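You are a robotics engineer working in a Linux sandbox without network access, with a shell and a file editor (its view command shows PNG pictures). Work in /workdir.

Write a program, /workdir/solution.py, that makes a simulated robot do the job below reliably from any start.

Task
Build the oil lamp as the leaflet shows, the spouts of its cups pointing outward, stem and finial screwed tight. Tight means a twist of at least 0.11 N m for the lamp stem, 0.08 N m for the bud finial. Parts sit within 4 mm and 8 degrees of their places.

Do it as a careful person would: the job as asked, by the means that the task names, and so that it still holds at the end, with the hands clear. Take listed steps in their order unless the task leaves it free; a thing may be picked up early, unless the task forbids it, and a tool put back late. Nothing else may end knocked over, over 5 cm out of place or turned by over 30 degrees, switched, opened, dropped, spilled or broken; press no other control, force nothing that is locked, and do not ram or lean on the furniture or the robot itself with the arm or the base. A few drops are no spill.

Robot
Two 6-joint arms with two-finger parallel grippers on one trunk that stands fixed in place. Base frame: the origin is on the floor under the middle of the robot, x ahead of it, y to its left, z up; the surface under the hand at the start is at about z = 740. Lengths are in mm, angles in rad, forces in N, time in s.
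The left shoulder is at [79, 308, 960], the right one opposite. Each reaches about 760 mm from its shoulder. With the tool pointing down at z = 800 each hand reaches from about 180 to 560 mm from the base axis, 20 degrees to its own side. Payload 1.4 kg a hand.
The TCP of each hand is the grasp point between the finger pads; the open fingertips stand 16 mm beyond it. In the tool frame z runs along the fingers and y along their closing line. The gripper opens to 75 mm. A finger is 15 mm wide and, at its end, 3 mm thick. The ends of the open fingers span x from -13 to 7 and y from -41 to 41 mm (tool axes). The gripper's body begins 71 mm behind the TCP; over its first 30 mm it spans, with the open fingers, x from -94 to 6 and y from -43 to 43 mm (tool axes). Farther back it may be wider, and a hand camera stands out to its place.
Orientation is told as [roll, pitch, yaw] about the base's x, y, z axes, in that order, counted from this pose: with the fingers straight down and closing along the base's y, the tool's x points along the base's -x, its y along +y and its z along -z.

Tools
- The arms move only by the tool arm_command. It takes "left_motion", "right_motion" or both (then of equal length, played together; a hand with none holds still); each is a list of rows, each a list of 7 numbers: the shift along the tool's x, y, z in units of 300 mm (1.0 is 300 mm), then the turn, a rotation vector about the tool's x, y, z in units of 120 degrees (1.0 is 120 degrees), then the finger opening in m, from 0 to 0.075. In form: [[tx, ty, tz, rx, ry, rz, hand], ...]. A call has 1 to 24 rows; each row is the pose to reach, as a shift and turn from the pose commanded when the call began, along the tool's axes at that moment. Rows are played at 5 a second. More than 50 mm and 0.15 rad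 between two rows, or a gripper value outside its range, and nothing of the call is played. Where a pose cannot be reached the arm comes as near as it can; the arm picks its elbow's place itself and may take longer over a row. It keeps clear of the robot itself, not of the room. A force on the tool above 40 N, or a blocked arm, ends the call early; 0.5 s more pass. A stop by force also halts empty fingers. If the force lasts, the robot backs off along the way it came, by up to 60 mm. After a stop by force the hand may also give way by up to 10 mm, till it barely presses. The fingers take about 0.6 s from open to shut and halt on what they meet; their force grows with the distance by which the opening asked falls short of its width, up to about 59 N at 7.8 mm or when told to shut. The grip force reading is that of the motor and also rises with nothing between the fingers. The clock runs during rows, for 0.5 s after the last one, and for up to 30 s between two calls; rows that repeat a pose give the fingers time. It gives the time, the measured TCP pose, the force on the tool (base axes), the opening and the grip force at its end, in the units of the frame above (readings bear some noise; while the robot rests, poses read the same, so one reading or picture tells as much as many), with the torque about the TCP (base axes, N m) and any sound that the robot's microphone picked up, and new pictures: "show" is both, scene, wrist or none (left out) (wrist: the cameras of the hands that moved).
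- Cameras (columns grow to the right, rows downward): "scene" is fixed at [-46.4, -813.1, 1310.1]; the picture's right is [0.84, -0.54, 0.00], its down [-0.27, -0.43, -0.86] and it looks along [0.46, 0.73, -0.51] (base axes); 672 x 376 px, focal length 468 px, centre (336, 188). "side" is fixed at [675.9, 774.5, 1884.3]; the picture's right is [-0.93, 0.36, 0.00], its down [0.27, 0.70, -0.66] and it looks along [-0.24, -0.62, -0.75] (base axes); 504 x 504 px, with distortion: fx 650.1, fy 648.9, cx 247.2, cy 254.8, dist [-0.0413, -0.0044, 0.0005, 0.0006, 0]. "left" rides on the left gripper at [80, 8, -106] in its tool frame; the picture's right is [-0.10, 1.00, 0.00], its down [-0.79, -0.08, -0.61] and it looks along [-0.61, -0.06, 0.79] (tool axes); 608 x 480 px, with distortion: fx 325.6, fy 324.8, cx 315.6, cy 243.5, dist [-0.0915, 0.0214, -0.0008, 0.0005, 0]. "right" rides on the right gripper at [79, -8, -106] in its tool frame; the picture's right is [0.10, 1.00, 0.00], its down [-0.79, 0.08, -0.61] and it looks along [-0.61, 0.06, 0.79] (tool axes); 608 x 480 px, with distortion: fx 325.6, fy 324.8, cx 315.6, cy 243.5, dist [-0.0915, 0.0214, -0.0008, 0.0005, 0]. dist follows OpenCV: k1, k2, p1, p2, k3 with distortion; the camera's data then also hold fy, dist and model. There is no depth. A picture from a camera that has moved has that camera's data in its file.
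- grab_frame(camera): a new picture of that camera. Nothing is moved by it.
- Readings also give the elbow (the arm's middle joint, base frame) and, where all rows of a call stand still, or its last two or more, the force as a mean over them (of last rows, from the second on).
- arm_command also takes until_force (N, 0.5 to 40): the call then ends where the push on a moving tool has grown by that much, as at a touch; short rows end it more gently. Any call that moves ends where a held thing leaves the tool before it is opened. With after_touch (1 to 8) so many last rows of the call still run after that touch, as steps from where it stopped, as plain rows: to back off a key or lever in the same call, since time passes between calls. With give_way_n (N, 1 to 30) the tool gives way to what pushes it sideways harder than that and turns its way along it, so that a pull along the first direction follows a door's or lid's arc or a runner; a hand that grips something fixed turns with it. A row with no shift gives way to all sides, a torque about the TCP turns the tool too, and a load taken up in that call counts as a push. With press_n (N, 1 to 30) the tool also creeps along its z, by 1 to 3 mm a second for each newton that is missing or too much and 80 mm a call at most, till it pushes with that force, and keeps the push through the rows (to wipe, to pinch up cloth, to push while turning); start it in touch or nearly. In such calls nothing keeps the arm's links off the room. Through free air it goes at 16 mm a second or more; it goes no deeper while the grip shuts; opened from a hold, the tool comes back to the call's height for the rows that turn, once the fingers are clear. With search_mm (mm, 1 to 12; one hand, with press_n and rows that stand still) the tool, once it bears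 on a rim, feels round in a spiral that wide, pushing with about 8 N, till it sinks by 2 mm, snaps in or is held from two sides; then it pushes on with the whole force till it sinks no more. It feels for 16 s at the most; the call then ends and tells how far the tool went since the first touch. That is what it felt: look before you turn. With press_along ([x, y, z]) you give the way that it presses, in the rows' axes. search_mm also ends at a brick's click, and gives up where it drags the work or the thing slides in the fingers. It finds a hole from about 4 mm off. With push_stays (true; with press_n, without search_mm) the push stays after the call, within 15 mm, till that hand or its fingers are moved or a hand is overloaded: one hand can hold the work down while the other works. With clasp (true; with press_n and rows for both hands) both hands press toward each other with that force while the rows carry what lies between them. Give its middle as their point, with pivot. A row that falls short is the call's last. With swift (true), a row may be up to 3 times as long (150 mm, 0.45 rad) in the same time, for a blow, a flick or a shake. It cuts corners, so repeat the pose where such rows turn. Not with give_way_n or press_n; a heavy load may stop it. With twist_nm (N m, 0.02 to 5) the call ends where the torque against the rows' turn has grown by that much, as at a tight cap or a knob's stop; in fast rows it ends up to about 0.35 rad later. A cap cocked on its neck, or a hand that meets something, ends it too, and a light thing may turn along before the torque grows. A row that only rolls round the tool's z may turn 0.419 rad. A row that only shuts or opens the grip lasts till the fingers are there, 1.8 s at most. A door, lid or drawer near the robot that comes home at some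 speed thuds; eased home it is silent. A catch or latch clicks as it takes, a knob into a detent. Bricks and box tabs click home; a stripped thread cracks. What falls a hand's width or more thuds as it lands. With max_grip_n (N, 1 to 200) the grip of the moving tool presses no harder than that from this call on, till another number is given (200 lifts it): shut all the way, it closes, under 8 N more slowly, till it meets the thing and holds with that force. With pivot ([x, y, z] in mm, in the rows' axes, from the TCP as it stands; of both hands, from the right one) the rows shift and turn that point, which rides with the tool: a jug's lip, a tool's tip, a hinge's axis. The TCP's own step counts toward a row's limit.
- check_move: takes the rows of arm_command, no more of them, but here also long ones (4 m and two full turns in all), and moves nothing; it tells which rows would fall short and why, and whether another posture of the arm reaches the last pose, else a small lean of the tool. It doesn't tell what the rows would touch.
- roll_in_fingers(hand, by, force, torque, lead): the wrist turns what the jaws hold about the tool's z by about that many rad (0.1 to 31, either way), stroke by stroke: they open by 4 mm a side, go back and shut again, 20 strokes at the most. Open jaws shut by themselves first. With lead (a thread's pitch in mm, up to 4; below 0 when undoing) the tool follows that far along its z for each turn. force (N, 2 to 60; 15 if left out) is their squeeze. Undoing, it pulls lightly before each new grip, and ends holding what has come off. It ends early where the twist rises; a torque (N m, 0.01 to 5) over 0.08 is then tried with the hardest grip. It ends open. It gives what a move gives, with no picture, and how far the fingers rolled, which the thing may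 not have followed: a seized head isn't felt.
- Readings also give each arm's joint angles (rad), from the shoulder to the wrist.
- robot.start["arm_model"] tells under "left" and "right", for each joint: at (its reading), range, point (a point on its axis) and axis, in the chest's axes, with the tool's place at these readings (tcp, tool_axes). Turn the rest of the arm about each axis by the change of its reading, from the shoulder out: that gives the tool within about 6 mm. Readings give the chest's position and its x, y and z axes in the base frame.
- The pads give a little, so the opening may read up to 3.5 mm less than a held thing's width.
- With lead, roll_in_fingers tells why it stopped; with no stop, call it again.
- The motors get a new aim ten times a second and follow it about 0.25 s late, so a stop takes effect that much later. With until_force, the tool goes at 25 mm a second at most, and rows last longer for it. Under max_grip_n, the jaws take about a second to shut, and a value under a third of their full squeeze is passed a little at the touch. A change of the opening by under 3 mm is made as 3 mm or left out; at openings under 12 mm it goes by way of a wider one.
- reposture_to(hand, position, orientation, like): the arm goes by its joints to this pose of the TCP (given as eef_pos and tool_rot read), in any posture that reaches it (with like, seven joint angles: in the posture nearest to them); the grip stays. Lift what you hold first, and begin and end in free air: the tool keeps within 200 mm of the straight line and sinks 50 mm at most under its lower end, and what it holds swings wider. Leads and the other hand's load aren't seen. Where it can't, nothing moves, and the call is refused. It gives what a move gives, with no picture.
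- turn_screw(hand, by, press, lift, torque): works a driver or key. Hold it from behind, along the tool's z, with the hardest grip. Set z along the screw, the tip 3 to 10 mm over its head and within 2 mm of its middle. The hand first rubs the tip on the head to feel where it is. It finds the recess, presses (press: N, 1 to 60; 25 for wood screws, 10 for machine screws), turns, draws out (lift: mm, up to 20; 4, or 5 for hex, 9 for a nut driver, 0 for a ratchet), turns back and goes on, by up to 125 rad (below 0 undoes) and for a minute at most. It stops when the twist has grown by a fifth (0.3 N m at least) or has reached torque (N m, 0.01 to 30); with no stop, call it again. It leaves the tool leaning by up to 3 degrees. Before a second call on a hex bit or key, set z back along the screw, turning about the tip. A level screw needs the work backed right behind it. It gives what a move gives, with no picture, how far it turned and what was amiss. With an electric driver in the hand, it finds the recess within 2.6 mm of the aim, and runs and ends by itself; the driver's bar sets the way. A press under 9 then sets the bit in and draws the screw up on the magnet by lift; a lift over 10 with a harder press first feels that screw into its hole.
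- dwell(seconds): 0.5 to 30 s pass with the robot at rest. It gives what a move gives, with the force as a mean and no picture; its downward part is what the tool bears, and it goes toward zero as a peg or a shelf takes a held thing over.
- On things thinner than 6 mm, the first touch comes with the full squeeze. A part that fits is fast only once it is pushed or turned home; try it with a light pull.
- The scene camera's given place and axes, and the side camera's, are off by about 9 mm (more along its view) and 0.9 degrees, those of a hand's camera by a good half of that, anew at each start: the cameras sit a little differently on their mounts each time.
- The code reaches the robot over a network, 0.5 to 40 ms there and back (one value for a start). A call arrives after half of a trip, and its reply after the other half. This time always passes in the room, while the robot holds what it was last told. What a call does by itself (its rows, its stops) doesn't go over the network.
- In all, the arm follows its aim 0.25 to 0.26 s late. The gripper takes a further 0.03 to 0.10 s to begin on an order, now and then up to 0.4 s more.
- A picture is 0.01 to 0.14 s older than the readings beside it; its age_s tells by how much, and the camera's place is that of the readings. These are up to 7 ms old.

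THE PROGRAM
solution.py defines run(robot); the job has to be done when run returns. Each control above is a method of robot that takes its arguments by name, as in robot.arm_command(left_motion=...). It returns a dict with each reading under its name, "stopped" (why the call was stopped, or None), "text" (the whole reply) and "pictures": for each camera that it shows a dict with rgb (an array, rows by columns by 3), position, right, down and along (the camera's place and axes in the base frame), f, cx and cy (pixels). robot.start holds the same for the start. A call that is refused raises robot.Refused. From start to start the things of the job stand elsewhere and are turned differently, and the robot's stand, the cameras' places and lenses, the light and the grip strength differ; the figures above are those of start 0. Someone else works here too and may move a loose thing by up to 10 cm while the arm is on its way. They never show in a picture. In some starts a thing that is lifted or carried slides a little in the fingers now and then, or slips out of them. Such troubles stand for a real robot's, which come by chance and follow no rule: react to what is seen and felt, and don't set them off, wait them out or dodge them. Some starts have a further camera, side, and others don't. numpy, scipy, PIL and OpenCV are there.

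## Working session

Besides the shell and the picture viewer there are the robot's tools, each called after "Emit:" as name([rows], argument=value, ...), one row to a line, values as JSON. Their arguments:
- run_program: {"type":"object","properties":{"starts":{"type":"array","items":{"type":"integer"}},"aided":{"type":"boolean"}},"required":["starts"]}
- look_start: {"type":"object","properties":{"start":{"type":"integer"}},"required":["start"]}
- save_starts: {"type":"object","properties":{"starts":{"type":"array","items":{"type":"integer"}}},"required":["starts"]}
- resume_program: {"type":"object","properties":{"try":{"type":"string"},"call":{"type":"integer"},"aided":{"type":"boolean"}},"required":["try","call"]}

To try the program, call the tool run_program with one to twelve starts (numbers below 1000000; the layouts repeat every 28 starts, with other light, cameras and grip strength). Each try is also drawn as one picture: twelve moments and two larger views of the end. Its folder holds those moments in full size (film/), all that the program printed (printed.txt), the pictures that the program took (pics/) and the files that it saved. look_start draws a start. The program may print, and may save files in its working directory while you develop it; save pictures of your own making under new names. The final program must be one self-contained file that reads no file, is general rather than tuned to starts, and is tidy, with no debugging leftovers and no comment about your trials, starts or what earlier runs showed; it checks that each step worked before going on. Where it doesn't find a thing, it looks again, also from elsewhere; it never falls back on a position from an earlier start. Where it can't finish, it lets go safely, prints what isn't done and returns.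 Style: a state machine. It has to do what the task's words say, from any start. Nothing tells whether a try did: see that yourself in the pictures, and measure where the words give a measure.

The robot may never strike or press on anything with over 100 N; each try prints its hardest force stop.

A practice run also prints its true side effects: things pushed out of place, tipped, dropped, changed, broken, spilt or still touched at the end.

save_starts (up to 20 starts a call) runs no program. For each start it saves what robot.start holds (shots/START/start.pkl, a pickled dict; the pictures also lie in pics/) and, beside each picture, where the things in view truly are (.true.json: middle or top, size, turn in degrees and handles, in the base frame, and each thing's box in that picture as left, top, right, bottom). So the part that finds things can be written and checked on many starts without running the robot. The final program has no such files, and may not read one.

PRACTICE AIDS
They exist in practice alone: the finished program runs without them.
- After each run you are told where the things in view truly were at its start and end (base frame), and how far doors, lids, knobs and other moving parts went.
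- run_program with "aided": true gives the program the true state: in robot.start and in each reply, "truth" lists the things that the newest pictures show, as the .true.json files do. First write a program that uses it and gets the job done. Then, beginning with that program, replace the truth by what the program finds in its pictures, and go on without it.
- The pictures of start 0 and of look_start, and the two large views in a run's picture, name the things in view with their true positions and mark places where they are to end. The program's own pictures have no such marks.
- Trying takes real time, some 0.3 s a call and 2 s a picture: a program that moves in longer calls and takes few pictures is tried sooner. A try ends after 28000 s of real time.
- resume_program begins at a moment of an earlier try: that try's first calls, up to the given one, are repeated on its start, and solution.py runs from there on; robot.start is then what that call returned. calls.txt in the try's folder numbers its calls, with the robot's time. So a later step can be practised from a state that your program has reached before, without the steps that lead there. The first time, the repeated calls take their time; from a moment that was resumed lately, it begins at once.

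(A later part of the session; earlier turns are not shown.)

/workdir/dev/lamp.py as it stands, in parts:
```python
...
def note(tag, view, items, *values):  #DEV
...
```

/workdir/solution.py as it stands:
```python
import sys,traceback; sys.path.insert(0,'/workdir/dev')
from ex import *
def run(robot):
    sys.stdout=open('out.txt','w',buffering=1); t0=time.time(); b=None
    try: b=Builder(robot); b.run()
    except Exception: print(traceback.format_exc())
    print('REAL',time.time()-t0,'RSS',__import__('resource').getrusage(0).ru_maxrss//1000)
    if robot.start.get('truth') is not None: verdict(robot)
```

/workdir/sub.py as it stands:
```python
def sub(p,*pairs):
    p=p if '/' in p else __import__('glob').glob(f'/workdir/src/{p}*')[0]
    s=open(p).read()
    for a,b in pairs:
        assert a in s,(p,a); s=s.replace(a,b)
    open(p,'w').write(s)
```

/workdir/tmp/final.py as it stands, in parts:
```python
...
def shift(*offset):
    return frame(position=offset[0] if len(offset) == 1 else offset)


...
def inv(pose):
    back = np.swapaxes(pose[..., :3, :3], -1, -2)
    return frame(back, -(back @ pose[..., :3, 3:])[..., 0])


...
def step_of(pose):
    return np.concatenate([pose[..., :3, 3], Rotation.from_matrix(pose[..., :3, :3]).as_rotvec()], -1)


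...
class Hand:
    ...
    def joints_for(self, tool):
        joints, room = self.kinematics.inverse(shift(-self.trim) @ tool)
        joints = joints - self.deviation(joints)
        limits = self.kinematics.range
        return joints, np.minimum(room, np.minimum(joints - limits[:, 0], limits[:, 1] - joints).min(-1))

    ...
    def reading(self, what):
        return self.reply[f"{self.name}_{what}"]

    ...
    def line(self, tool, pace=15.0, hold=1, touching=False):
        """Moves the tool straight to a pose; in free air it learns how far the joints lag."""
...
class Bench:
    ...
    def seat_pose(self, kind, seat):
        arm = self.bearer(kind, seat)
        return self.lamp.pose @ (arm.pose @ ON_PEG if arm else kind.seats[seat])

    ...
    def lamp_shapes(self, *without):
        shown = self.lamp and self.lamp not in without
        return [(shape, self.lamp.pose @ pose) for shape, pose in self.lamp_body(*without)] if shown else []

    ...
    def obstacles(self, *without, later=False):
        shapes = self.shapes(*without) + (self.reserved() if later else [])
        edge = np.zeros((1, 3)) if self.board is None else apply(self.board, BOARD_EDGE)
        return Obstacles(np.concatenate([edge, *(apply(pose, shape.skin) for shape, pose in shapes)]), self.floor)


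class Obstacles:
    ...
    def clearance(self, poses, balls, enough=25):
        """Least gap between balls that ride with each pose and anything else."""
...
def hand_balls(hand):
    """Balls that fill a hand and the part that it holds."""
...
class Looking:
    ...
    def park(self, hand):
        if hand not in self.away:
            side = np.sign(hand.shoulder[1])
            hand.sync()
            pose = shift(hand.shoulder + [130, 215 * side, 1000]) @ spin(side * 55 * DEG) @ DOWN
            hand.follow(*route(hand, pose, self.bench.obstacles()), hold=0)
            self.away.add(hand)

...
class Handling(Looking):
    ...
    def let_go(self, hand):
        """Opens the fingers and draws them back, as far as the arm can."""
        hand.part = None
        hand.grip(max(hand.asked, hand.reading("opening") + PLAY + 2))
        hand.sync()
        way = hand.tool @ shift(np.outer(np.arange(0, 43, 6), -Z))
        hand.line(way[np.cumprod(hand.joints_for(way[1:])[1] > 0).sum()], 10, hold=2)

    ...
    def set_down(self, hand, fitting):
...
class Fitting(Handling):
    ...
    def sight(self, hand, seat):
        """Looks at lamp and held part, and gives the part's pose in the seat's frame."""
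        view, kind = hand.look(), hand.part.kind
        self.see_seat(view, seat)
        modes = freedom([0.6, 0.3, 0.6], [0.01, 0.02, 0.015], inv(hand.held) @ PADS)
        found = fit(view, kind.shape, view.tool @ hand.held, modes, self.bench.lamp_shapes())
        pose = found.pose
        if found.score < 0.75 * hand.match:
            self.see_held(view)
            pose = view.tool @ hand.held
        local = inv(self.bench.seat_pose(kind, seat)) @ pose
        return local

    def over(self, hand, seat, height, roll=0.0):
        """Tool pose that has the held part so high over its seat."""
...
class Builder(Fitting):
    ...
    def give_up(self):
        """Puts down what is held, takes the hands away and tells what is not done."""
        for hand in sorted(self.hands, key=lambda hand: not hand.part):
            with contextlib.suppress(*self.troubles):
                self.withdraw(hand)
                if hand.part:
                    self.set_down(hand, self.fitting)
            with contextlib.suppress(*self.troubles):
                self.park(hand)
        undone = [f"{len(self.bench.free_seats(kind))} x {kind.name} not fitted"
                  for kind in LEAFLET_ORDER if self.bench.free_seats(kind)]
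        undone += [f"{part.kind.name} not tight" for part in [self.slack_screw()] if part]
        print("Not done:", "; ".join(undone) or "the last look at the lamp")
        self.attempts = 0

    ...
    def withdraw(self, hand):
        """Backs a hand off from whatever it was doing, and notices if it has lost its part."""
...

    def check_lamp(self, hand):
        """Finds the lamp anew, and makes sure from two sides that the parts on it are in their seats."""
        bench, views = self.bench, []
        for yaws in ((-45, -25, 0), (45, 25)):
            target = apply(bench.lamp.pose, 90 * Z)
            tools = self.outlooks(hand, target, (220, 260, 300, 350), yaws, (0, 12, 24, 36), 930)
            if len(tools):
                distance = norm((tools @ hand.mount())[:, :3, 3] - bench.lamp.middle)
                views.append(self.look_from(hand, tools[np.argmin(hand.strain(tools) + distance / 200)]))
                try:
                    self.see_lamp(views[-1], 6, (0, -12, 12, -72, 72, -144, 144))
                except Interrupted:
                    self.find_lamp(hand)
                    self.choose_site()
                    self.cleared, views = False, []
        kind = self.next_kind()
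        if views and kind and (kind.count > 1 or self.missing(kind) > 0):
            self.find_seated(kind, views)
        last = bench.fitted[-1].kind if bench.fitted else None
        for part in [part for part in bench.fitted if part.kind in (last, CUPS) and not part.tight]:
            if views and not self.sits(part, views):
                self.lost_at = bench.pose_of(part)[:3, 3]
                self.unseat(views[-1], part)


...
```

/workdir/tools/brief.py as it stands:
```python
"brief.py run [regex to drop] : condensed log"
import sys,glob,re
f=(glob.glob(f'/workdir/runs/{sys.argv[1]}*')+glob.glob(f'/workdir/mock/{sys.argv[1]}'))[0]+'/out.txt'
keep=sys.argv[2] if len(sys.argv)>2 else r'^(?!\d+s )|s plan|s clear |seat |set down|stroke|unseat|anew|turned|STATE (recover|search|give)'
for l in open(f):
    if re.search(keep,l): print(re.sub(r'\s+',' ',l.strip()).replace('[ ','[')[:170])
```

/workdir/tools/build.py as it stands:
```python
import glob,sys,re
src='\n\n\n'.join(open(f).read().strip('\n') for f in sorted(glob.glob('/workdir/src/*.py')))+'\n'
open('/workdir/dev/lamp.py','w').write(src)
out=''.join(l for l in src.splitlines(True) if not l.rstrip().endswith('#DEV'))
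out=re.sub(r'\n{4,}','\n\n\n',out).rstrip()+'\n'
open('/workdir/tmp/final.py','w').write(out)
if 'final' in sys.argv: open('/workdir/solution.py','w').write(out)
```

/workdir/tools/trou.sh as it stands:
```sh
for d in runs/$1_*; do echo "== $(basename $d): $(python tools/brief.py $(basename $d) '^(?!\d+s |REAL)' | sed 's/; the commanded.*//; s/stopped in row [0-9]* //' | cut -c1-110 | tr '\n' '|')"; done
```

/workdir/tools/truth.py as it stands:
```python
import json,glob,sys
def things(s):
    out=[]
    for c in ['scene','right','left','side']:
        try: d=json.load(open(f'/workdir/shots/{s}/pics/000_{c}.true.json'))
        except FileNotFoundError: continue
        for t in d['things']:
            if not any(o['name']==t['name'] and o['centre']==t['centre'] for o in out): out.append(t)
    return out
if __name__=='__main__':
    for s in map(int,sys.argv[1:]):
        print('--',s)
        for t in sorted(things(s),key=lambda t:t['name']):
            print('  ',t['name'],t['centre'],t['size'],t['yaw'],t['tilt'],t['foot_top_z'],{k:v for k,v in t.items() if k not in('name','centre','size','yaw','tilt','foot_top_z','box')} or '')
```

```bash
cd /workdir; python - <<'E'
from sub import sub
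sub('70',("""        local = inv(self.bench.seat_pose(kind, seat)) @ pose
        note("sight", view, [(kind.shape, pose)] + self.bench.lamp_shapes(), self.lamp_score, found.score, step_of(local), hand.reading("contact_force"))  #DEV
        return local
""","""        note("sight", view, [(kind.shape, pose)] + self.bench.lamp_shapes(), self.lamp_score, found.score, step_of(inv(self.bench.seat_pose(kind, seat)) @ pose), hand.reading("contact_force"))  #DEV
        return inv(self.bench.seat_pose(kind, seat)) @ pose
"""))
sub('80',("""            with contextlib.suppress(*self.troubles):
                self.withdraw(hand)
                if hand.part:
                    self.set_down(hand, self.fitting)
            with contextlib.suppress(*self.troubles):
                self.park(hand)
""","""            for step in (self.withdraw, self.lay_aside, self.lay_below, self.park):
                with contextlib.suppress(*self.troubles):
                    step(hand)
"""),
("""    def check_lamp(self, hand):
""","""    def lay_aside(self, hand):
        if hand.part:
            self.set_down(hand, self.fitting)

    def lay_below(self, hand):
        \"\"\"Lowers a part that has found no better place onto whatever is under it, and lets go.\"\"\"
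        if hand.part:
            way = shift(np.outer(np.arange(0, 400, 3), -Z)) @ hand.tool
            free = (self.bench.obstacles().clearance(way, hand_balls(hand)) > 0) & (hand.joints_for(way)[1] > 0)
            hand.line(way[free.argmin()], 5, touching=True)
            self.let_go(hand)

    def check_lamp(self, hand):
"""))
E
python tools/build.py; python tools/lint.py | grep -v undefined; cat dev/mock.py | head -80
```

```text
"kinematic stand-in for the robot: shakes out code and planning errors"
from ex import *
import truth,copy
time.sleep=lambda s:None
KEY={'lamp arm':ARMS,'oil cup':CUPS,'locking collar':COLLARS,'top dish':DISHES,'lamp stem':STEMS,'bud finial':FINIALS}
BASEAT={5:(525,-100),18:(425,0)}
class Refused(Exception): pass
class Mock:
    Refused=Refused
    def __init__(s,start,drops=()):
        s.rng=rng=np.random.default_rng(start); L=start%28; s.start=st=pickle.load(open(f'/workdir/shots/{L}/start.pkl','rb')); st.pop('truth',None)
        T=truth.things(L); s.calls=s.pics=s.rows=0; s.drops=list(drops); s.carries=0; s.bumps={}
        s.H={n:Hand(s,n) for n in('left','right')}
        for h in s.H.values():
            h.errors=rng.normal(size=19)*np.r_[np.array([.3,.4,.4,2.5,1.5,2.5])*DEG,3,3,4,[.3*DEG]*3,[0]*4,1,1,1]; h.trim=h.trim_for(h.errors); h.q=h.joints; h.cmd=h.kinematics.forward(h.joints); h.open=75.; h.obj=None; h.turned=0
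        arms=[t for t in T if t['name']=='lamp arm']; yaw=arms[0]['yaw']*DEG; c=np.mean([t['centre'] for t in arms],0)
        b=[t for t in T if t['name']=='oil lamp base']; p=np.array(b[0]['centre'][:2] if b else apply(shift(c)@spin(yaw),[-29,-250,0])[:2],float)
        s.board=shift(*p,BOARD)@spin(yaw)@shift(-10,0,0); s.b=b=Bench(); b.board=s.board; b.lamp=Part(BASES,standing(np.r_[p,yaw-np.pi/2]))
        b.loose=[Part(ARMS,s.board@M) for M in RACK_SEATS]
        for t in T:
            k=KEY.get(t['name'])
            if k and k is not ARMS:
                R=spin(t['yaw']*DEG)@k.rests[int(t['tilt']>45 and len(k.rests)>1)]; b.loose.append(Part(k,R)); s.rest(b.loose[-1],R,np.array(t['centre'],float))
        for k in LEAFLET_ORDER:
            while sum(p.kind is k for p in b.loose)<k.count:
                c=apply(s.board,[rng.uniform(-120,120),rng.uniform(-340,-100),0])
                if all(norm(p.middle-c)>75 for p in b.loose): b.loose.append(Part(k,np.eye(4))); s.rest(b.loose[-1],k.rests[-1] if k in(STEMS,FINIALS) else k.rests[0],c)
        a=rng.uniform(-20,20)*DEG; far=max(200,max((apply(inv(s.board@spin(a)),p.middle)[0]+38 for p in b.loose if abs(apply(inv(s.board@spin(a)),p.middle)[1])<250)))
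        e=np.linspace([0,-215,0],[0,215,0],12); b.leaflet=(Shape([loft([np.r_[e[::-1],e+2*X]+z*Z for z in np.linspace(0,310,10)])],brass=False),s.board@spin(a)@shift(far,0,-9)@turn(27*DEG*Y))
        s.rays={}; s.start={**st,'pictures':{**st['pictures']}}
    def rest(s,p,R,c):
        p.pose=p.kind.resting(frame(R[:3,:3]),c*[1,1,0]); P=apply(p.pose,p.kind.shape.skin); p.pose=shift(0,0,(s.b.floor(P)-P[:,2]).max())@p.pose
    def read(s,stopped=None):
        o={'stopped':stopped,'text':'','time':s.rows*.2}
        for n,h in s.H.items():
            M=h.kinematics.forward(h.q)
            o.update({n+'_eef_pos':M[:3,3].tolist(),n+'_tool_rot':Rotation.from_matrix((M@DOWN)[:3,:3]).as_euler('xyz').tolist(),n+'_opening':h.open,n+'_contact_force':[0,0,0],n+'_moment':[0,0,getattr(s,'tq',0)],n+'_gripper_force':0,n+'_joint angles':[0]*7})
        return o
    def seats(s,k):
        if k is ARMS: return [spin(a)@shift(SLOT_RADIUS,0,HUB_TOP) for a in SLOTS]
        if k is CUPS: return [spin(a)@shift(SLOT_RADIUS+PEG_AT,0,HUB_TOP+PAN_TOP) for a in SLOTS]
        return [shift(0,0,{COLLARS:86.8,STEMS:102.8,DISHES:160,FINIALS:184}[k])]
    def seated(s,p,pose,below=14):
        for M in s.seats(p.kind):
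            e=inv(s.b.lamp.pose@M)@pose
            if norm(e[:2,3])<3 and -below<e[2,3]<5 and lean_of(e)<.12 and (p.kind.round or abs(heading(e[:3,0]))<.15): return M@spin(heading(e[:3,0])*p.kind.round)
    def screwed(s,h,p,was):
        d=step_of(p.pose@inv(was))[5]; t=s.__dict__.setdefault('turns',{}); t[p.kind]=t.get(p.kind,0)-d
        s.tq=0
        if t[p.kind]>4: s.b.lamp.pose=s.b.lamp.pose@spin(4-t[p.kind]); t[p.kind]=4
        s.tq=.55*(t[p.kind]>3.99)
    def release(s,h):
        p,h.obj=h.obj,None; s.tq=0
        if p is s.b.lamp: return
        M=s.seated(p,p.pose)
        if M is not None: p.pose=M; s.b.fitted.append(p); return
        k=p.kind; up=inv(p.pose)[:3,2]; R=min(np.r_[k.rests],key=lambda r:abs(lean_of(r)-lean_of(p.pose))+(k is ARMS)*s.rng.random()*.01+(k is ARMS)*norm(inv(r)[:3,2]-up))
        if p.middle[2]>815 and k in(STEMS,FINIALS): R=k.rests[1]
        want=inv(R)[:3,2]
        if k is not ARMS: want=apply(spin(heading(up)-heading(want)),want)
        ax=np.cross(want,up); s.rest(p,p.pose@turn(unit(ax)*np.arccos(np.clip(want@up,-1,1))),p.middle); s.b.loose.append(p)
    def arm_command(s,left_motion=None,right_motion=None,twist_nm=None,**kw):
        s.calls+=1; h=s.H['left' if left_motion else 'right']; rows=np.array(left_motion or right_motion); assert 1<=len(rows)<=24 and np.isfinite(rows).all()
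        P=h.cmd@nudge(rows[:,:6]*np.repeat([300,120*DEG],3)); d=step_of(inv(np.r_[[h.cmd],P[:-1]])@P)
        if norm(d[:,:3]).max()>50 or norm(d[:,3:]).max()>.15: raise Refused(f'rows {norm(d[:,:3]).max()} {norm(d[:,3:]).max()}')
        obst=s.b.obstacles(h.obj); moving=abs(rows[:,:6]).max()>0
        for M,row in zip(P,rows):
            s.rows+=1; aim,room=h.kinematics.inverse(M)
            if room<-1e-3: print('MOCK out of reach',M[:3,3])
            h.part=h.obj if h.obj and h.obj is not s.b.lamp and not h.handle else None; aim=aim-(h.bearing(h.q)-h.q)
            h.cmd=M; T0=h.tool_at(h.q); h.q=np.clip(h.q,aim-h.lags[1],aim-h.lags[0]); T=h.tool_at(h.q); want=row[6]*1000
            if h.obj and want>h.open: s.release(h)
            if h.obj:
                p=h.obj; was=p.pose; p.pose=T@h.held
                if p is s.b.lamp: p.pose=standing(place_of(p.pose))
                elif p.kind.thread and h.seat is not None and s.screwed(h,p,was): pass
                elif p.kind is ARMS and h.handle and h.seat is not None and abs(step_of(inv(was)@p.pose)[5])>.02: s.b.lamp.pose=standing(place_of(p.pose@inv(h.seat)))
                if p is not s.b.lamp:
                    h.seat=s.seated(p,p.pose)
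                    if norm(T[:2,3]-T0[:2,3])>15 and h.fresh and h.seat is None:
```

```bash
cd /workdir; tail -12 dev/mock.py | cut -c1-260
```

```text
        im=cv2.resize(im,None,fx=.25,fy=.25,interpolation=cv2.INTER_AREA)
        pic['rgb']=cv2.GaussianBlur(im,(0,0),.7); return {**s.read(),'pictures':{camera:pic}}
if __name__=='__main__':
    import runpy,traceback
    for a in sys.argv[1:]:
        st,*dr=map(int,a.split(',')); d=f'/workdir/mock/m_start{st}'; os.makedirs(d,exist_ok=True); os.chdir(d)
        for f in('notes.pkl','moves.pkl'): os.path.exists(f) and os.remove(f)
        import lamp; lamp.NOTES.clear()
        R=Mock(st,dr); t=time.time(); sys.stdout=open('out.txt','w',buffering=1); err=''
        try: runpy.run_path('/workdir/solution.py')['run'](R)
        except Exception: err=traceback.format_exc(-3)
        sys.stdout=sys.__stdout__; print(a,f'{time.time()-t:.0f}s calls',R.calls,'pics',R.pics,'rows',R.rows,'fitted',len(R.b.fitted),'bumps',len(R.bumps),min(R.bumps.values(),default=0),err,flush=True)
```

Emit:
run_program(starts=[340,347,349,350,353,357,360,361])

```text
start 340: the program ran to its end; ended at 1351 s after 925 calls; force stops 0; side effects: none; picture: runs/058_start340/film.png
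truly, at the start (base frame, mm): lamp arm middle [504.0, 284.0, 780.0], turned 0.0 degrees; oil cup middle [317.0, -340.0, 762.0], turned 87.0 degrees; lamp arm middle [504.0, 242.0, 780.0], turned 0.0 degrees; oil cup middle [527.0, -443.0, 753.0], turned -17.0 degrees; lamp arm middle [504.0, 200.0, 780.0], turned 0.0 degrees; oil cup middle [330.0, -441.0, 753.0], turned -22.0 degrees; lamp arm middle [504.0, 158.0, 780.0], turned 0.0 degrees; oil cup middle [616.0, -226.0, 762.0], turned 173.0 degrees; lamp arm middle [504.0, 116.0, 780.0], turned 0.0 degrees; oil cup middle [452.0, -222.0, 762.0], turned -77.0 degrees; locking collar middle [614.0, -20.0, 757.0], turned -4.0 degrees; top dish middle [462.0, -312.0, 761.0], turned 170.0 degrees; lamp stem middle [385.0, 24.0, 761.0], turned 52.0 degrees; bud finial middle [595.0, 90.0, 760.0], turned -66.0 degrees; red pill case middle [380.0, 575.0, 749.0], turned 90.0 degrees; brass paperweight middle [470.0, 575.0, 748.0], turned 100.0 degrees
truly, at the end (base frame, mm): lamp arm middle [325.0, -37.0, 821.0], turned -145.0 degrees; oil cup middle [297.0, 56.0, 844.0], turned 143.0 degrees; lamp arm middle [327.0, 33.0, 821.0], turned 143.0 degrees; oil cup middle [406.0, 89.0, 844.0], turned 71.0 degrees; lamp arm middle [393.0, 53.0, 821.0], turned 71.0 degrees; oil cup middle [471.0, -5.0, 844.0], turned -1.0 degrees; lamp arm middle [391.0, -59.0, 821.0], turned -73.0 degrees; oil cup middle [295.0, -58.0, 844.0], turned -145.0 degrees; lamp arm middle [433.0, -4.0, 821.0], turned -1.0 degrees; oil cup middle [402.0, -95.0, 844.0], turned -73.0 degrees; locking collar middle [374.0, -3.0, 844.0], turned 22.0 degrees; top dish middle [374.0, -3.0, 920.0], turned 151.0 degrees; lamp stem middle [374.0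, -3.0, 897.0], turned 143.0 degrees; bud finial middle [374.0, -3.0, 954.0], turned 22.0 degrees; red pill case middle [380.0, 575.0, 749.0], turned 90.0 degrees; brown mailer right front ear middle [346.0, 725.0, 741.0], turned to -0.0 degrees (shut 90.0, open 0.0)
truly, parts that move: brown mailer right front ear turns from 90 (shut) to 0 (open) degrees: -0 at the start, -0 to -0 on the way, -0 at the end

start 347: the program ran to its end; ended at 1409 s after 922 calls; force stops 0; side effects: none; picture: runs/058_start347/film.png
truly, at the start (base frame, mm): lamp arm middle [454.0, 284.0, 780.0], turned 0.0 degrees; oil cup middle [312.0, 4.0, 762.0], turned 0.0 degrees; lamp arm middle [454.0, 242.0, 780.0], turned 0.0 degrees; oil cup middle [304.0, -88.0, 762.0], turned -53.0 degrees; lamp arm middle [454.0, 200.0, 780.0], turned 0.0 degrees; oil cup middle [403.0, -172.0, 762.0], turned -65.0 degrees; lamp arm middle [454.0, 158.0, 780.0], turned 0.0 degrees; oil cup middle [305.0, -182.0, 762.0], turned 59.0 degrees; lamp arm middle [454.0, 116.0, 780.0], turned 0.0 degrees; oil cup middle [388.0, -434.0, 753.0], turned 76.0 degrees; locking collar middle [544.0, 207.0, 757.0], turned -165.0 degrees; top dish middle [541.0, -380.0, 761.0], turned 20.0 degrees; lamp stem middle [498.0, 61.0, 760.0], turned 52.0 degrees; bud finial middle [620.0, -17.0, 751.0], turned -134.0 degrees; red pill case middle [330.0, 575.0, 749.0], turned 90.0 degrees; brass paperweight middle [420.0, 575.0, 748.0], turned 100.0 degrees
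truly, at the end (base frame, mm): lamp arm middle [286.0, -32.0, 821.0], turned -165.0 degrees; oil cup middle [434.0, -52.0, 844.0], turned -22.0 degrees; lamp arm middle [381.0, 29.0, 821.0], turned 51.0 degrees; oil cup middle [338.0, -113.0, 844.0], turned -94.0 degrees; lamp arm middle [312.0, 33.0, 821.0], turned 123.0 degrees; oil cup middle [291.0, 65.0, 844.0], turned 123.0 degrees; lamp arm middle [399.0, -38.0, 821.0], turned -21.0 degrees; oil cup middle [405.0, 58.0, 844.0], turned 46.0 degrees; lamp arm middle [340.0, -75.0, 821.0], turned -93.0 degrees; oil cup middle [250.0, -41.0, 844.0], turned -165.0 degrees; locking collar middle [343.0, -16.0, 844.0], turned 81.0 degrees; top dish middle [343.0, -17.0, 920.0], turned 38.0 degrees; lamp stem middle [344.0, -16.0, 897.0], turned -98.0 degrees; bud finial middle [344.0, -16.0, 954.0], turned 168.0 degrees; brass paperweight middle [420.0, 575.0, 748.0], turned 100.0 degrees; brown mailer right front ear middle [296.0, 725.0, 741.0], turned to -0.0 degrees (shut 90.0, open 0.0)
truly, parts that move: brown mailer right front ear turns from 90 (shut) to 0 (open) degrees: -0 at the start, -0 to -0 on the way, -0 at the end

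start 349: the program ran to its end; ended at 1357 s after 889 calls; force stops 0; side effects: none; picture: runs/058_start349/film.png
truly, at the start (base frame, mm): lamp arm middle [454.0, 284.0, 780.0], turned 0.0 degrees; oil cup middle [560.0, -28.0, 762.0], turned -106.0 degrees; lamp arm middle [454.0, 242.0, 780.0], turned 0.0 degrees; oil cup middle [296.0, -119.0, 762.0], turned -154.0 degrees; lamp arm middle [454.0, 200.0, 780.0], turned 0.0 degrees; oil cup middle [284.0, -290.0, 762.0], turned 109.0 degrees; lamp arm middle [454.0, 158.0, 780.0], turned 0.0 degrees; oil cup middle [555.0, -104.0, 762.0], turned -70.0 degrees; lamp arm middle [454.0, 116.0, 780.0], turned 0.0 degrees; oil cup middle [599.0, -260.0, 753.0], turned 110.0 degrees; locking collar middle [337.0, 212.0, 757.0], turned -53.0 degrees; top dish middle [512.0, -407.0, 761.0], turned 39.0 degrees; lamp stem middle [408.0, -157.0, 760.0], turned -44.0 degrees; bud finial middle [564.0, -177.0, 760.0], turned 66.0 degrees; red pill case middle [330.0, 575.0, 749.0], turned 90.0 degrees; brass paperweight middle [420.0, 575.0, 748.0], turned 100.0 degrees
truly, at the end (base frame, mm): lamp arm middle [308.0, 48.0, 821.0], turned 116.0 degrees; oil cup middle [291.0, 82.0, 844.0], turned 116.0 degrees; lamp arm middle [275.0, -14.0, 821.0], turned -172.0 degrees; oil cup middle [403.0, 61.0, 844.0], turned 44.0 degrees; lamp arm middle [376.0, 35.0, 821.0], turned 44.0 degrees; oil cup middle [237.0, -19.0, 844.0], turned -172.0 degrees; lamp arm middle [323.0, -64.0, 821.0], turned -100.0 degrees; oil cup middle [418.0, -51.0, 844.0], turned -28.0 degrees; lamp arm middle [386.0, -33.0, 821.0], turned -28.0 degrees; oil cup middle [316.0, -101.0, 844.0], turned -100.0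 degrees; locking collar middle [333.0, -5.0, 844.0], turned -143.0 degrees; top dish middle [333.0, -6.0, 920.0], turned 156.0 degrees; lamp stem middle [333.0, -6.0, 897.0], turned -159.0 degrees; bud finial middle [333.0, -6.0, 954.0], turned 120.0 degrees; brown mailer right front ear middle [296.0, 725.0, 741.0], turned to -0.0 degrees (shut 90.0, open 0.0); brown mailer front wall middle [294.0, 850.0, 741.0], turned to 0.0 degrees (shut 90.0, open 0.0)
truly, parts that move: brown mailer right front ear turns from 90 (shut) to 0 (open) degrees: -0 at the start, -0 to -0 on the way, -0 at the end; brown mailer front wall turns from 90 (shut) to 0 (open) degrees: 0 at the start, 0 to 0 on the way, 0 at the end

start 350: the program ran to its end; ended at 1266 s after 818 calls; force stops 0; side effects: none; picture: runs/058_start350/film.png
truly, at the start (base frame, mm): lamp arm middle [454.0, 284.0, 780.0], turned 0.0 degrees; oil cup middle [411.0, -233.0, 762.0], turned 120.0 degrees; lamp arm middle [454.0, 242.0, 780.0], turned 0.0 degrees; oil cup middle [397.0, -419.0, 762.0], turned -60.0 degrees; lamp arm middle [454.0, 200.0, 780.0], turned 0.0 degrees; oil cup middle [269.0, -331.0, 762.0], turned 134.0 degrees; lamp arm middle [454.0, 158.0, 780.0], turned 0.0 degrees; oil cup middle [395.0, -154.0, 762.0], turned -89.0 degrees; lamp arm middle [454.0, 116.0, 780.0], turned 0.0 degrees; oil cup middle [532.0, -91.0, 762.0], turned -144.0 degrees; locking collar middle [265.0, -56.0, 757.0], turned -138.0 degrees; top dish middle [537.0, -406.0, 761.0], turned 94.0 degrees; lamp stem middle [252.0, 128.0, 759.0], turned -116.0 degrees; bud finial middle [451.0, -326.0, 760.0], turned 161.0 degrees; oil lamp base middle [425.0, -50.0, 805.0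], turned -90.0 degrees; red felt board middle [415.0, -50.0, 762.0], turned -90.0 degrees
truly, at the end (base frame, mm): lamp arm middle [364.0, -55.0, 821.0], turned -53.0 degrees; oil cup middle [328.0, 89.0, 844.0], turned 91.0 degrees; lamp arm middle [385.0, 11.0, 821.0], turned 19.0 degrees; oil cup middle [236.0, 21.0, 844.0], turned 163.0 degrees; lamp arm middle [328.0, 52.0, 821.0], turned 91.0 degrees; oil cup middle [421.0, 23.0, 844.0], turned 19.0 degrees; lamp arm middle [295.0, -56.0, 821.0], turned -125.0 degrees; oil cup middle [273.0, -86.0, 844.0], turned -125.0 degrees; lamp arm middle [273.0, 10.0, 821.0], turned 163.0 degrees; oil cup middle [386.0, -86.0, 844.0], turned -54.0 degrees; locking collar middle [329.0, -8.0, 844.0], turned -146.0 degrees; top dish middle [328.0, -8.0, 920.0], turned 120.0 degrees; lamp stem middle [329.0, -7.0, 897.0], turned 65.0 degrees; bud finial middle [329.0, -7.0, 954.0], turned 131.0 degrees; red pill case middle [330.0, 575.0, 749.0], turned 90.0 degrees; brass paperweight middle [420.0, 575.0, 748.0], turned 100.0 degrees
truly, parts that move: brown mailer right front ear turns from 90 (shut) to 0 (open) degrees: -0 at the start, -0 to -0 on the way, -0 at the end

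start 353: the program ran to its end; ended at 1326 s after 882 calls; force stops 0; side effects: none; picture: runs/058_start353/film.png
truly, at the start (base frame, mm): lamp arm middle [504.0, 284.0, 780.0], turned 0.0 degrees; oil cup middle [334.0, -83.0, 762.0], turned -29.0 degrees; lamp arm middle [504.0, 242.0, 780.0], turned 0.0 degrees; oil cup middle [352.0, -291.0, 762.0], turned -155.0 degrees; lamp arm middle [504.0, 200.0, 780.0], turned 0.0 degrees; oil cup middle [559.0, -306.0, 762.0], turned 106.0 degrees; lamp arm middle [504.0, 158.0, 780.0], turned 0.0 degrees; oil cup middle [434.0, -161.0, 762.0], turned 14.0 degrees; lamp arm middle [504.0, 116.0, 780.0], turned 0.0 degrees; oil cup middle [496.0, -442.0, 753.0], turned 92.0 degrees; locking collar middle [608.0, 72.0, 757.0], turned -118.0 degrees; top dish middle [592.0, -195.0, 761.0], turned 86.0 degrees; lamp stem middle [516.0, -189.0, 760.0], turned 39.0 degrees; bud finial middle [433.0, -431.0, 753.0], turned -110.0 degrees; red pill case middle [380.0, 575.0, 749.0], turned 90.0 degrees; brass paperweight middle [470.0, 575.0, 748.0], turned 100.0 degrees
truly, at the end (base frame, mm): lamp arm middle [413.0, -33.0, 821.0], turned -43.0 degrees; oil cup middle [350.0, 102.0, 844.0], turned 101.0 degrees; lamp arm middle [311.0, 14.0, 821.0], turned 174.0 degrees; oil cup middle [441.0, -58.0, 844.0], turned -43.0 degrees; lamp arm middle [345.0, -46.0, 821.0], turned -114.0 degrees; oil cup middle [273.0, 18.0, 844.0], turned 174.0 degrees; lamp arm middle [358.0, 65.0, 821.0], turned 101.0 degrees; oil cup middle [330.0, -81.0, 844.0], turned -115.0 degrees; lamp arm middle [421.0, 37.0, 821.0], turned 29.0 degrees; oil cup middle [454.0, 55.0, 844.0], turned 30.0 degrees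; locking collar middle [369.0, 7.0, 844.0], turned 177.0 degrees; top dish middle [369.0, 8.0, 920.0], turned 119.0 degrees; lamp stem middle [370.0, 7.0, 897.0], turned 159.0 degrees; bud finial middle [370.0, 7.0, 954.0], turned 118.0 degrees; brown mailer right front ear middle [346.0, 725.0, 741.0], turned to -0.0 degrees (shut 90.0, open 0.0); brown mailer right inner wall middle [430.0, 654.0, 741.0], turned to 0.0 degrees (shut 90.0, open 0.0)
truly, parts that move: brown mailer right front ear turns from 90 (shut) to 0 (open) degrees: -0 at the start, -0 to -0 on the way, -0 at the end; brown mailer right inner wall turns from 90 (shut) to 0 (open) degrees: 0 at the start, 0 to 0 on the way, 0 at the end

start 357: the program ran to its end; ended at 2184 s after 1788 calls; force stops 1, the hardest at 40 N; side effects: none; picture: runs/058_start357/film.png
truly, at the start (base frame, mm): lamp arm middle [504.0, 384.0, 780.0], turned 0.0 degrees; oil cup middle [345.0, 83.0, 762.0], turned -131.0 degrees; lamp arm middle [504.0, 342.0, 780.0], turned 0.0 degrees; oil cup middle [525.0, -218.0, 762.0], turned 105.0 degrees; lamp arm middle [504.0, 300.0, 780.0], turned 0.0 degrees; oil cup middle [580.0, -352.0, 754.0], turned -170.0 degrees; lamp arm middle [504.0, 258.0, 780.0], turned 0.0 degrees; oil cup middle [593.0, -34.0, 762.0], turned 98.0 degrees; lamp arm middle [504.0, 216.0, 780.0], turned 0.0 degrees; oil cup middle [344.0, -30.0, 762.0], turned -55.0 degrees; locking collar middle [600.0, 380.0, 757.0], turned -175.0 degrees; top dish middle [400.0, -296.0, 761.0], turned 76.0 degrees; lamp stem middle [532.0, -62.0, 761.0], turned -127.0 degrees; bud finial middle [607.0, 27.0, 760.0], turned 9.0 degrees; red pill case middle [380.0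, 675.0, 749.0], turned 90.0 degrees; brass paperweight middle [470.0, 675.0, 748.0], turned 100.0 degrees
truly, at the end (base frame, mm): lamp arm middle [406.0, 155.0, 821.0], turned 66.0 degrees; oil cup middle [310.0, 165.0, 844.0], turned 138.0 degrees; lamp arm middle [395.0, 43.0, 821.0], turned -78.0 degrees; oil cup middle [298.0, 52.0, 844.0], turned -150.0 degrees; lamp arm middle [441.0, 95.0, 821.0], turned -6.0 degrees; oil cup middle [479.0, 91.0, 844.0], turned -6.0 degrees; lamp arm middle [331.0, 71.0, 821.0], turned -150.0 degrees; oil cup middle [422.0, 189.0, 844.0], turned 66.0 degrees; lamp arm middle [338.0, 140.0, 821.0], turned 138.0 degrees; oil cup middle [403.0, 6.0, 844.0], turned -78.0 degrees; locking collar middle [382.0, 101.0, 844.0], turned -46.0 degrees; top dish middle [382.0, 101.0, 920.0], turned 121.0 degrees; lamp stem middle [382.0, 101.0, 897.0], turned -20.0 degrees; bud finial middle [382.0, 101.0, 954.0], turned -164.0 degrees; brass paperweight middle [470.0, 675.0, 748.0], turned 100.0 degrees

start 360: the program ran to its end; ended at 1383 s after 1055 calls; force stops 0; side effects: none; picture: runs/058_start360/film.png
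truly, at the start (base frame, mm): lamp arm middle [504.0, 284.0, 780.0], turned 0.0 degrees; oil cup middle [608.0, -106.0, 762.0], turned -3.0 degrees; lamp arm middle [504.0, 242.0, 780.0], turned 0.0 degrees; oil cup middle [339.0, 3.0, 762.0], turned -67.0 degrees; lamp arm middle [504.0, 200.0, 780.0], turned 0.0 degrees; oil cup middle [310.0, -397.0, 762.0], turned -2.0 degrees; lamp arm middle [504.0, 158.0, 780.0], turned 0.0 degrees; oil cup middle [484.0, -228.0, 762.0], turned 49.0 degrees; lamp arm middle [504.0, 116.0, 780.0], turned 0.0 degrees; oil cup middle [402.0, -443.0, 753.0], turned 24.0 degrees; locking collar middle [393.0, 249.0, 757.0], turned 98.0 degrees; top dish middle [571.0, -406.0, 761.0], turned 126.0 degrees; lamp stem middle [449.0, -158.0, 761.0], turned 49.0 degrees; bud finial middle [349.0, -220.0, 760.0], turned -173.0 degrees; red pill case middle [380.0, 575.0, 749.0], turned 90.0 degrees; brass paperweight middle [470.0, 575.0, 748.0], turned 100.0 degrees
truly, at the end (base frame, mm): lamp arm middle [431.0, -5.0, 821.0], turned -3.0 degrees; oil cup middle [406.0, 89.0, 844.0], turned 69.0 degrees; lamp arm middle [388.0, -59.0, 821.0], turned -75.0 degrees; oil cup middle [292.0, -55.0, 844.0], turned -147.0 degrees; lamp arm middle [323.0, -34.0, 821.0], turned -147.0 degrees; oil cup middle [469.0, -6.0, 844.0], turned -3.0 degrees; lamp arm middle [326.0, 35.0, 821.0], turned 141.0 degrees; oil cup middle [297.0, 59.0, 844.0], turned 141.0 degrees; lamp arm middle [393.0, 53.0, 821.0], turned 69.0 degrees; oil cup middle [398.0, -95.0, 844.0], turned -75.0 degrees; locking collar middle [373.0, -2.0, 844.0], turned -85.0 degrees; top dish middle [372.0, -2.0, 920.0], turned -179.0 degrees; lamp stem middle [372.0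, -2.0, 897.0], turned 27.0 degrees; bud finial middle [372.0, -2.0, 954.0], turned 119.0 degrees; red pill case middle [380.0, 575.0, 749.0], turned 90.0 degrees; brown mailer right front ear middle [346.0, 725.0, 741.0], turned to -0.0 degrees (shut 90.0, open 0.0)
truly, parts that move: brown mailer right front ear turns from 90 (shut) to 0 (open) degrees: -0 at the start, -0 to -0 on the way, -0 at the end

start 361: the program ran to its end; ended at 1275 s after 835 calls; force stops 0; side effects: none; picture: runs/058_start361/film.png
truly, at the start (base frame, mm): lamp arm middle [454.0, 234.0, 780.0], turned 0.0 degrees; oil cup middle [364.0, -376.0, 762.0], turned -49.0 degrees; lamp arm middle [454.0, 192.0, 780.0], turned 0.0 degrees; oil cup middle [469.0, -271.0, 762.0], turned -140.0 degrees; lamp arm middle [454.0, 150.0, 780.0], turned 0.0 degrees; oil cup middle [416.0, -461.0, 762.0], turned -1.0 degrees; lamp arm middle [454.0, 108.0, 780.0], turned 0.0 degrees; oil cup middle [267.0, -104.0, 762.0], turned -122.0 degrees; lamp arm middle [454.0, 66.0, 780.0], turned 0.0 degrees; oil cup middle [277.0, -486.0, 753.0], turned -91.0 degrees; locking collar middle [294.0, 92.0, 757.0], turned -147.0 degrees; top dish middle [519.0, -485.0, 757.0], turned 54.0 degrees; lamp stem middle [335.0, -255.0, 760.0], turned 126.0 degrees; bud finial middle [249.0, -197.0, 758.0], turned -173.0 degrees; red pill case middle [330.0, 525.0, 749.0], turned 90.0 degrees; brass paperweight middle [420.0, 525.0, 748.0], turned 100.0 degrees
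truly, at the end (base frame, mm): lamp arm middle [364.0, -12.0, 821.0], turned 42.0 degrees; oil cup middle [299.0, -145.0, 844.0], turned -102.0 degrees; lamp arm middle [307.0, -109.0, 821.0], turned -102.0 degrees; oil cup middle [224.0, -60.0, 844.0], turned -174.0 degrees; lamp arm middle [261.0, -57.0, 821.0], turned -174.0 degrees; oil cup middle [392.0, 13.0, 844.0], turned 42.0 degrees; lamp arm middle [371.0, -81.0, 821.0], turned -30.0 degrees; oil cup middle [281.0, 38.0, 844.0], turned 114.0 degrees; lamp arm middle [296.0, 3.0, 821.0], turned 114.0 degrees; oil cup middle [403.0, -100.0, 844.0], turned -31.0 degrees; locking collar middle [320.0, -51.0, 844.0], turned -130.0 degrees; top dish middle [320.0, -50.0, 920.0], turned -174.0 degrees; lamp stem middle [320.0, -51.0, 897.0], turned 64.0 degrees; bud finial middle [320.0, -51.0, 954.0], turned -74.0 degrees; red pill case middle [330.0, 525.0, 749.0], turned 90.0 degrees; brown mailer right front ear middle [296.0, 675.0, 741.0], turned to -0.0 degrees (shut 90.0, open 0.0)
truly, parts that move: brown mailer right front ear turns from 90 (shut) to 0 (open) degrees: -0 at the start, -0 to -0 on the way, -0 at the end
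```

```bash
cd /workdir; sh tools/trou.sh 058; python tools/brief.py 058_start357 | cut -c1-200 | head -150
```

```text
== 058_start340: pick: the cup is not where it was|pick: the finial is not where it was|The lamp is built.|
== 058_start347: pick: (left hand): the held thing left the tool|the arm has fallen|pick: the finial is not where it was|The lamp is built.|
== 058_start349: The lamp is built.|
== 058_start350: pick: (right hand): the held thing left the tool|the cup has fallen|The lamp is built.|
== 058_start353: The lamp is built.|
== 058_start357: mount: (right hand): the held thing left the tool|the cup has fallen|mount: the finial does not go into its seat|mount: the finial does not go into its seat|lay_down: (left hand): the force on the tool passed its limit at 40 N (the readings are from after the stop)|The lamp is built.|
== 058_start360: The lamp is built.|
== 058_start361: pick: (left hand): the held thing left the tool|the arm has fallen|pick: (left hand): the held thing left the tool|the arm has fallen|The lamp is built.|
17s clear cup [347.08 85.23 763.45] 0.00 inf 2.00
18s set down cup left [388.12 312.97 749. ] 0.00 0.12 46
18s stroke base left 3.00 0.00 1.00
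19s turned 0.00 [-118.95 59.39 -0. ] -1.10 [-106.12 50.55 1.13]
19s plan arm [501.89 304.55 779.61] left True 0.00 0.21 0.00 0.20 0
19s seat arm left 0 0.35 0.00 5.52
20s plan arm [501.57 346.43 779.36] left True 0.00 0.27 0.00 0.19 0
20s seat arm left 4 0.97 0.00 5.15
21s plan arm [503.04 262.74 779.07] left True 0.00 0.47 0.00 0.20 0
21s seat arm left 3 1.06 0.00 6.02
23s plan arm [502.25 388.48 778.31] left True 0.00 0.84 0.00 0.25 0
23s seat arm left 1 0.56 0.00 6.19
25s plan arm [505.16 220.03 777.51] left True 0.00 2.52 0.02 2.50 0
25s seat arm left 2 0.58 0.00 31.80
27s plan collar [599.86 386.57 757.06] left True 0.00 0.43 0.00 0.00 0
27s seat collar left 0 0.17 -45.00 15.02
29s plan stem [536.2 -59.23 760.57] right False 0.00 2.58 0.02 0.00 0
31s anew#124 finial 0.46 [531.24 -69.85 757.66] 100.35
33s set down stem right [368.88 -117.21 749. ] 0.00 0.70 66
34s anew#131 stem 0.55 [368.84 -115.35 797.16] 1.16
35s plan stem [368.8 -115.29 797.26] left True 0.00 0.02 0.00 0.00 0
36s anew#135 stem 0.49 [373.69 -119.81 795.73] 0.19
36s seat stem left 0 0.01 -105.00 0.39
38s stroke stem left 3.00 0.26 1.00
43s plan cup [347.48 -29.81 762.7 ] left True 0.00 0.03 0.00 0.00 0
44s seat cup left 4 0.23 0.00 1.08
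46s plan cup [385.04 314.91 764.41] left True 0.00 0.17 0.00 0.00 0
46s seat cup left 2 0.10 0.00 10.58
48s plan cup [524.02 -220.71 761.86] right True 0.00 0.17 0.00 0.00 0
49s seat cup right 3 0.04 0.00 11.59
mount: stopped in row 6 (right hand): the held thing left the tool; the commanded pose is now the measured one
49s STATE recover
the cup has fallen
52s STATE search
52s plan cup [490.07 -134.95 762.41] right True 0.00 0.17 0.00 0.00 0
53s seat cup right 3 0.04 0.00 11.83
54s plan cup [596.6 -30.6 763.04] left True 0.00 1.57 0.03 0.00 0
55s seat cup left 1 0.70 0.00 49.84
58s plan cup [578.93 -353.49 754.34] right False 0.00 3.78 4.18 0.09 0.29
62s anew#251 cup 0.38 [579.55 -354.83 753.55] 61.49
64s plan cup [579.55 -354.81 753.66] right False 0.00 3.76 7.75 0.09 0.29
67s anew#255 cup 0.37 [578.71 -355.03 753.76] 61.35
68s set down cup right [464.96 -188.64 758.74] 62.81 4.48 67
74s anew#262 cup 0.53 [468.98 -178. 761.63] 64.42
75s plan cup [469.01 -177.96 761.39] left True 0.00 2.43 0.70 0.09 0
75s seat cup left 0 1.70 0.00 11.62
77s plan dish [400.66 -298.55 761.89] right True 0.00 1.18 0.00 0.13 0
79s anew#286 dish 0.54 [399.17 -296.67 759.73] 0.16
80s seat dish right 0 0.14 -135.00 23.91
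83s plan finial [609.05 28.97 757.15] left False 0.00 2.54 0.29 0.22 0
84s anew#302 finial 0.54 [606.47 26.3 762.39] 88.27
86s set down finial left [374.16 332.87 749. ] 0.00 0.42 73
87s plan finial [369.63 333.46 774.87] left True 0.00 0.22 0.00 0.22 0
87s seat finial left 0 0.05 -165.00 8.12
mount: the finial does not go into its seat
96s STATE recover
100s seat finial left 0 0.09 -165.00 15.42
mount: the finial does not go into its seat
108s STATE recover
113s seat finial left 0 0.15 -165.00 15.78
115s set down finial left [555.2 234.76 749. ] 0.00 1.27 73
lay_down: stopped in row 13 (left hand): the force on the tool passed its limit at 40 N (the readings are from after the stop); the commanded pose is now the measured one
115s STATE recover
121s set down finial left [554.15 334.75 749. ] 0.00 1.29 73
122s anew#427 finial 0.67 [549.37 343.58 771.92] 0.17
122s plan finial [549.37 343.58 771.92] left True 0.00 0.24 0.00 0.24 0
123s seat finial left 0 0.10 135.00 7.02
125s stroke finial left 3.22 7.61 1.00
The lamp is built.
REAL 1799.5441482067108 RSS 279
```

```bash
cd /workdir; awk '/^8[6-9]s|^9[0-9]s|^1[0-2][0-9]s/' runs/058_start357/out.txt | grep -v " tap " | cut -c1-190 | sed -n '1,75p'
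```

```text
86s set down finial left [374.16 332.87 749.  ] 0.00 0.42 73
87s held#305 0.56 0.56 90 [-0.12 -0.  0.06][0.61 2.42 1.32]
87s down [ 3.79 -4.36 3.83][-1.56 -2.16 0.35] [-4.9, -1.6, 5.5]
87s     moving [-0.05 -0.06 -1.79][ 0.04 -0.15 0.13]
87s examine#306 finial 0.66 [-3.84 -0.6  0.68][0.44 0.88 0.33]
87s STATE choose
87s STATE plan
87s plan finial [369.63 333.46 774.87] left True 0.00 0.22 0.00 0.22 0
87s STATE pick
87s examine#307 finial 0.66 [ 0.97 0.65 -2.52][0.91 1.9 0.01]
87s refind#308 finial 0.65 115 [-0.2  0.09 -1.56][0.15 0.46 0.02]
87s at grasp [3.92 2.55 2.58][-0.73 0.85 0.12] [-1.3, -1.2, 4.3]
87s grip 21.00
87s held#309 0.17 0.16 95 [-1.48 0.38 -0.92][ 0.49 0.8 -0.29]
87s STATE mount
87s seat finial left 0 0.05 -165.00 8.12
88s held#310 0.28 0.28 102 [4.44 1.43 1.33][ 2.36 6.88 -2.06]
88s lamp#311 0.60 1059 [-2.79 -3.18 -1.18][-0.65 -0.01 0.36]
88s sight#312 0.59 0.30 [-11.36 11.34 25.15][ -2.49  2.1 -164.5 ] [-1.7, 1.7, -1.5]
88s   miss [ 10.82 -12.14] 0.00 16.56
88s sight#313 0.59 0.26 [-11.22 11.38 25.24][ -2.91  1.71 -164.53] [-0.9, 2.6, -1.1]
88s   miss [ 10.63 -12.22] 0.00 16.61
88s sight#314 0.59 0.30 [-11.65 11.21 24.87][ -2.78  0.56 -164.43] [0.2, 2.5, 0.7]
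88s   miss [ 11.07 -12.14] 0.00 16.23
88s sight#315 0.58 0.30 [-11.58 11.18 24.93][ -3.22  -0.47 -164.29] [-1.0, 3.4, 0.1]
88s   miss [ 11.01 -12.1 ] 0.00 16.29
89s sight#316 0.58 0.27 [-11.75 11.05 25.18][ -3.85  -0.05 -164.45] [-2.9, 3.8, -1.2]
89s   miss [ 11.18 -11.99] 0.00 16.53
89s sight#317 0.58 0.27 [-12.44 10.33 24.91][ -0.38  0.54 -165.05] [-3.3, 2.6, 17.7]
89s sight#318 0.59 0.30 [-12.17 10.17 25.01][ -3.09  2.34 -164.65] [1.1, 2.0, 1.6]
89s   miss [ 11.61 -11.17] 0.00 16.40
89s sight#319 0.58 0.26 [-11.95 10.21 24.91][ -2.93  1.32 -164.45] [0.5, 2.2, 3.3]
89s   miss [ 11.42 -11.22] 0.00 16.28
89s sight#320 0.58 0.27 [-11.82 10.21 24.97][ -2.97  1.29 -164.56] [-0.4, 1.1, 2.5]
89s   miss [ 11.28 -11.2 ] 0.00 16.34
89s sight#321 0.58 0.26 [-11.98 10.33 24.91][ -3.28  0.69 -164.55] [-1.3, 3.1, 0.4]
89s   miss [ 11.43 -11.32] 0.00 16.29
90s sight#322 0.58 0.25 [-11.75 10.15 24.92][ -3.13  0.63 -164.67] [0.3, 1.7, 2.3]
90s   miss [ 11.22 -11.13] 0.00 16.30
90s sight#323 0.59 0.28 [-12.48  9.73 24.24][  0.22  0.99 -165.02] [-2.2, 3.2, 17.5]
90s sight#324 0.59 0.28 [-11.48  9.18 25.23][ -2.81  2.79 -164.79] [0.7, 0.3, 3.0]
90s   miss [ 11.   -10.14] 0.00 16.61
90s sight#325 0.58 0.27 [-11.39  9.42 25.11][ -2.81  2.44 -164.79] [-1.9, 2.9, 1.1]
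90s   miss [ 10.89 -10.39] 0.00 16.48
90s sight#326 0.59 0.28 [-11.63  9.49 24.39][ -2.2   2.07 -164.74] [-0.3, 1.3, 3.2]
90s   miss [ 11.12 -10.51] 0.00 15.77
91s sight#327 0.58 0.25 [-10.97  9.26 25.01][ -2.02  1.3 -164.8 ] [-2.3, 2.6, 2.1]
91s   miss [ 10.48 -10.21] 0.00 16.39
91s sight#328 0.58 0.27 [-11.44  9.5  24.3 ][ -2.12  1.24 -164.75] [0.6, 2.2, 4.5]
91s   miss [ 10.95 -10.49] 0.00 15.67
91s sight#329 0.60 0.26 [-11.75  9.36 24.12][ -0.53  1.3 -164.94] [-2.7, 2.5, 17.8]
91s sight#330 0.58 0.27 [-11.27  9.06 24.19][ -1.74  2.44 -164.89] [-1.3, 0.8, 1.4]
91s   miss [ 12.07 -10.16] 0.00 15.60
91s sight#331 0.58 0.28 [-10.92  9.21 24.37][ -2.15  1.98 -164.76] [-2.5, 1.9, 2.9]
91s   miss [ 11.74 -10.28] 0.00 15.76
92s sight#332 0.59 0.28 [-10.24  8.97 25.09][ -2.49  2.02 -164.81] [-2.2, 2.4, 1.8]
92s   miss [11.05 -9.97] 0.00 16.47
92s sight#333 0.59 0.28 [-10.74  9.24 24.19][ -2.12  1.35 -164.77] [0.7, 2.2, 4.7]
92s   miss [ 11.55 -10.3 ] 0.00 15.57
92s sight#334 0.58 0.27 [-10.71  9.25 24.14][ -2.16  1.13 -164.78] [-0.1, 1.9, 4.2]
92s   miss [ 11.53 -10.29] 0.00 15.52
92s sight#335 0.59 0.28 [-11.04  9.17 24.21][ -1.53  1.6 -164.86] [-1.6, 3.8, 17.8]
92s sight#336 0.59 0.27 [-10.95  9.07 24.39][ -2.36  2.08 -164.73] [1.5, -0.3, 3.0]
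92s   miss [ 9.22 -9.87] 0.00 15.78
93s sight#337 0.60 0.30 [-10.8  9.16 24.34][ -2.1   1.42 -164.68] [0.7, 0.7, 4.1]
93s   miss [ 9.08 -9.94] 0.00 15.73
93s sight#338 0.59 0.29 [-10.63  9.19 24.24][ -2.23  0.63 -164.67] [1.5, 1.1, 4.8]
93s   miss [ 8.91 -9.97] 0.00 15.61
93s sight#339 0.59 0.27 [-10.64  9.2  24.25][ -2.42  0.59 -164.67] [-0.8, 3.2, 2.1]
93s   miss [ 8.93 -9.98] 0.00 15.63
93s sight#340 0.59 0.27 [-10.6  9.02 24.31][ -2.17  0.78 -164.75] [1.3, 3.1, 2.9]
93s   miss [ 8.89 -9.8 ] 0.00 15.68
93s sight#341 0.59 0.28 [-10.36  8.44 24.95][ -0.9   1.85 -165.03] [-3.4, 2.8, 18.3]
94s sight#342 0.59 0.29 [-10.12  8.48 25.18][ -1.27  2.11 -164.94] [-0.6, 0.8, 2.4]
94s   miss [ 9.76 -8.08] 0.00 16.59
```

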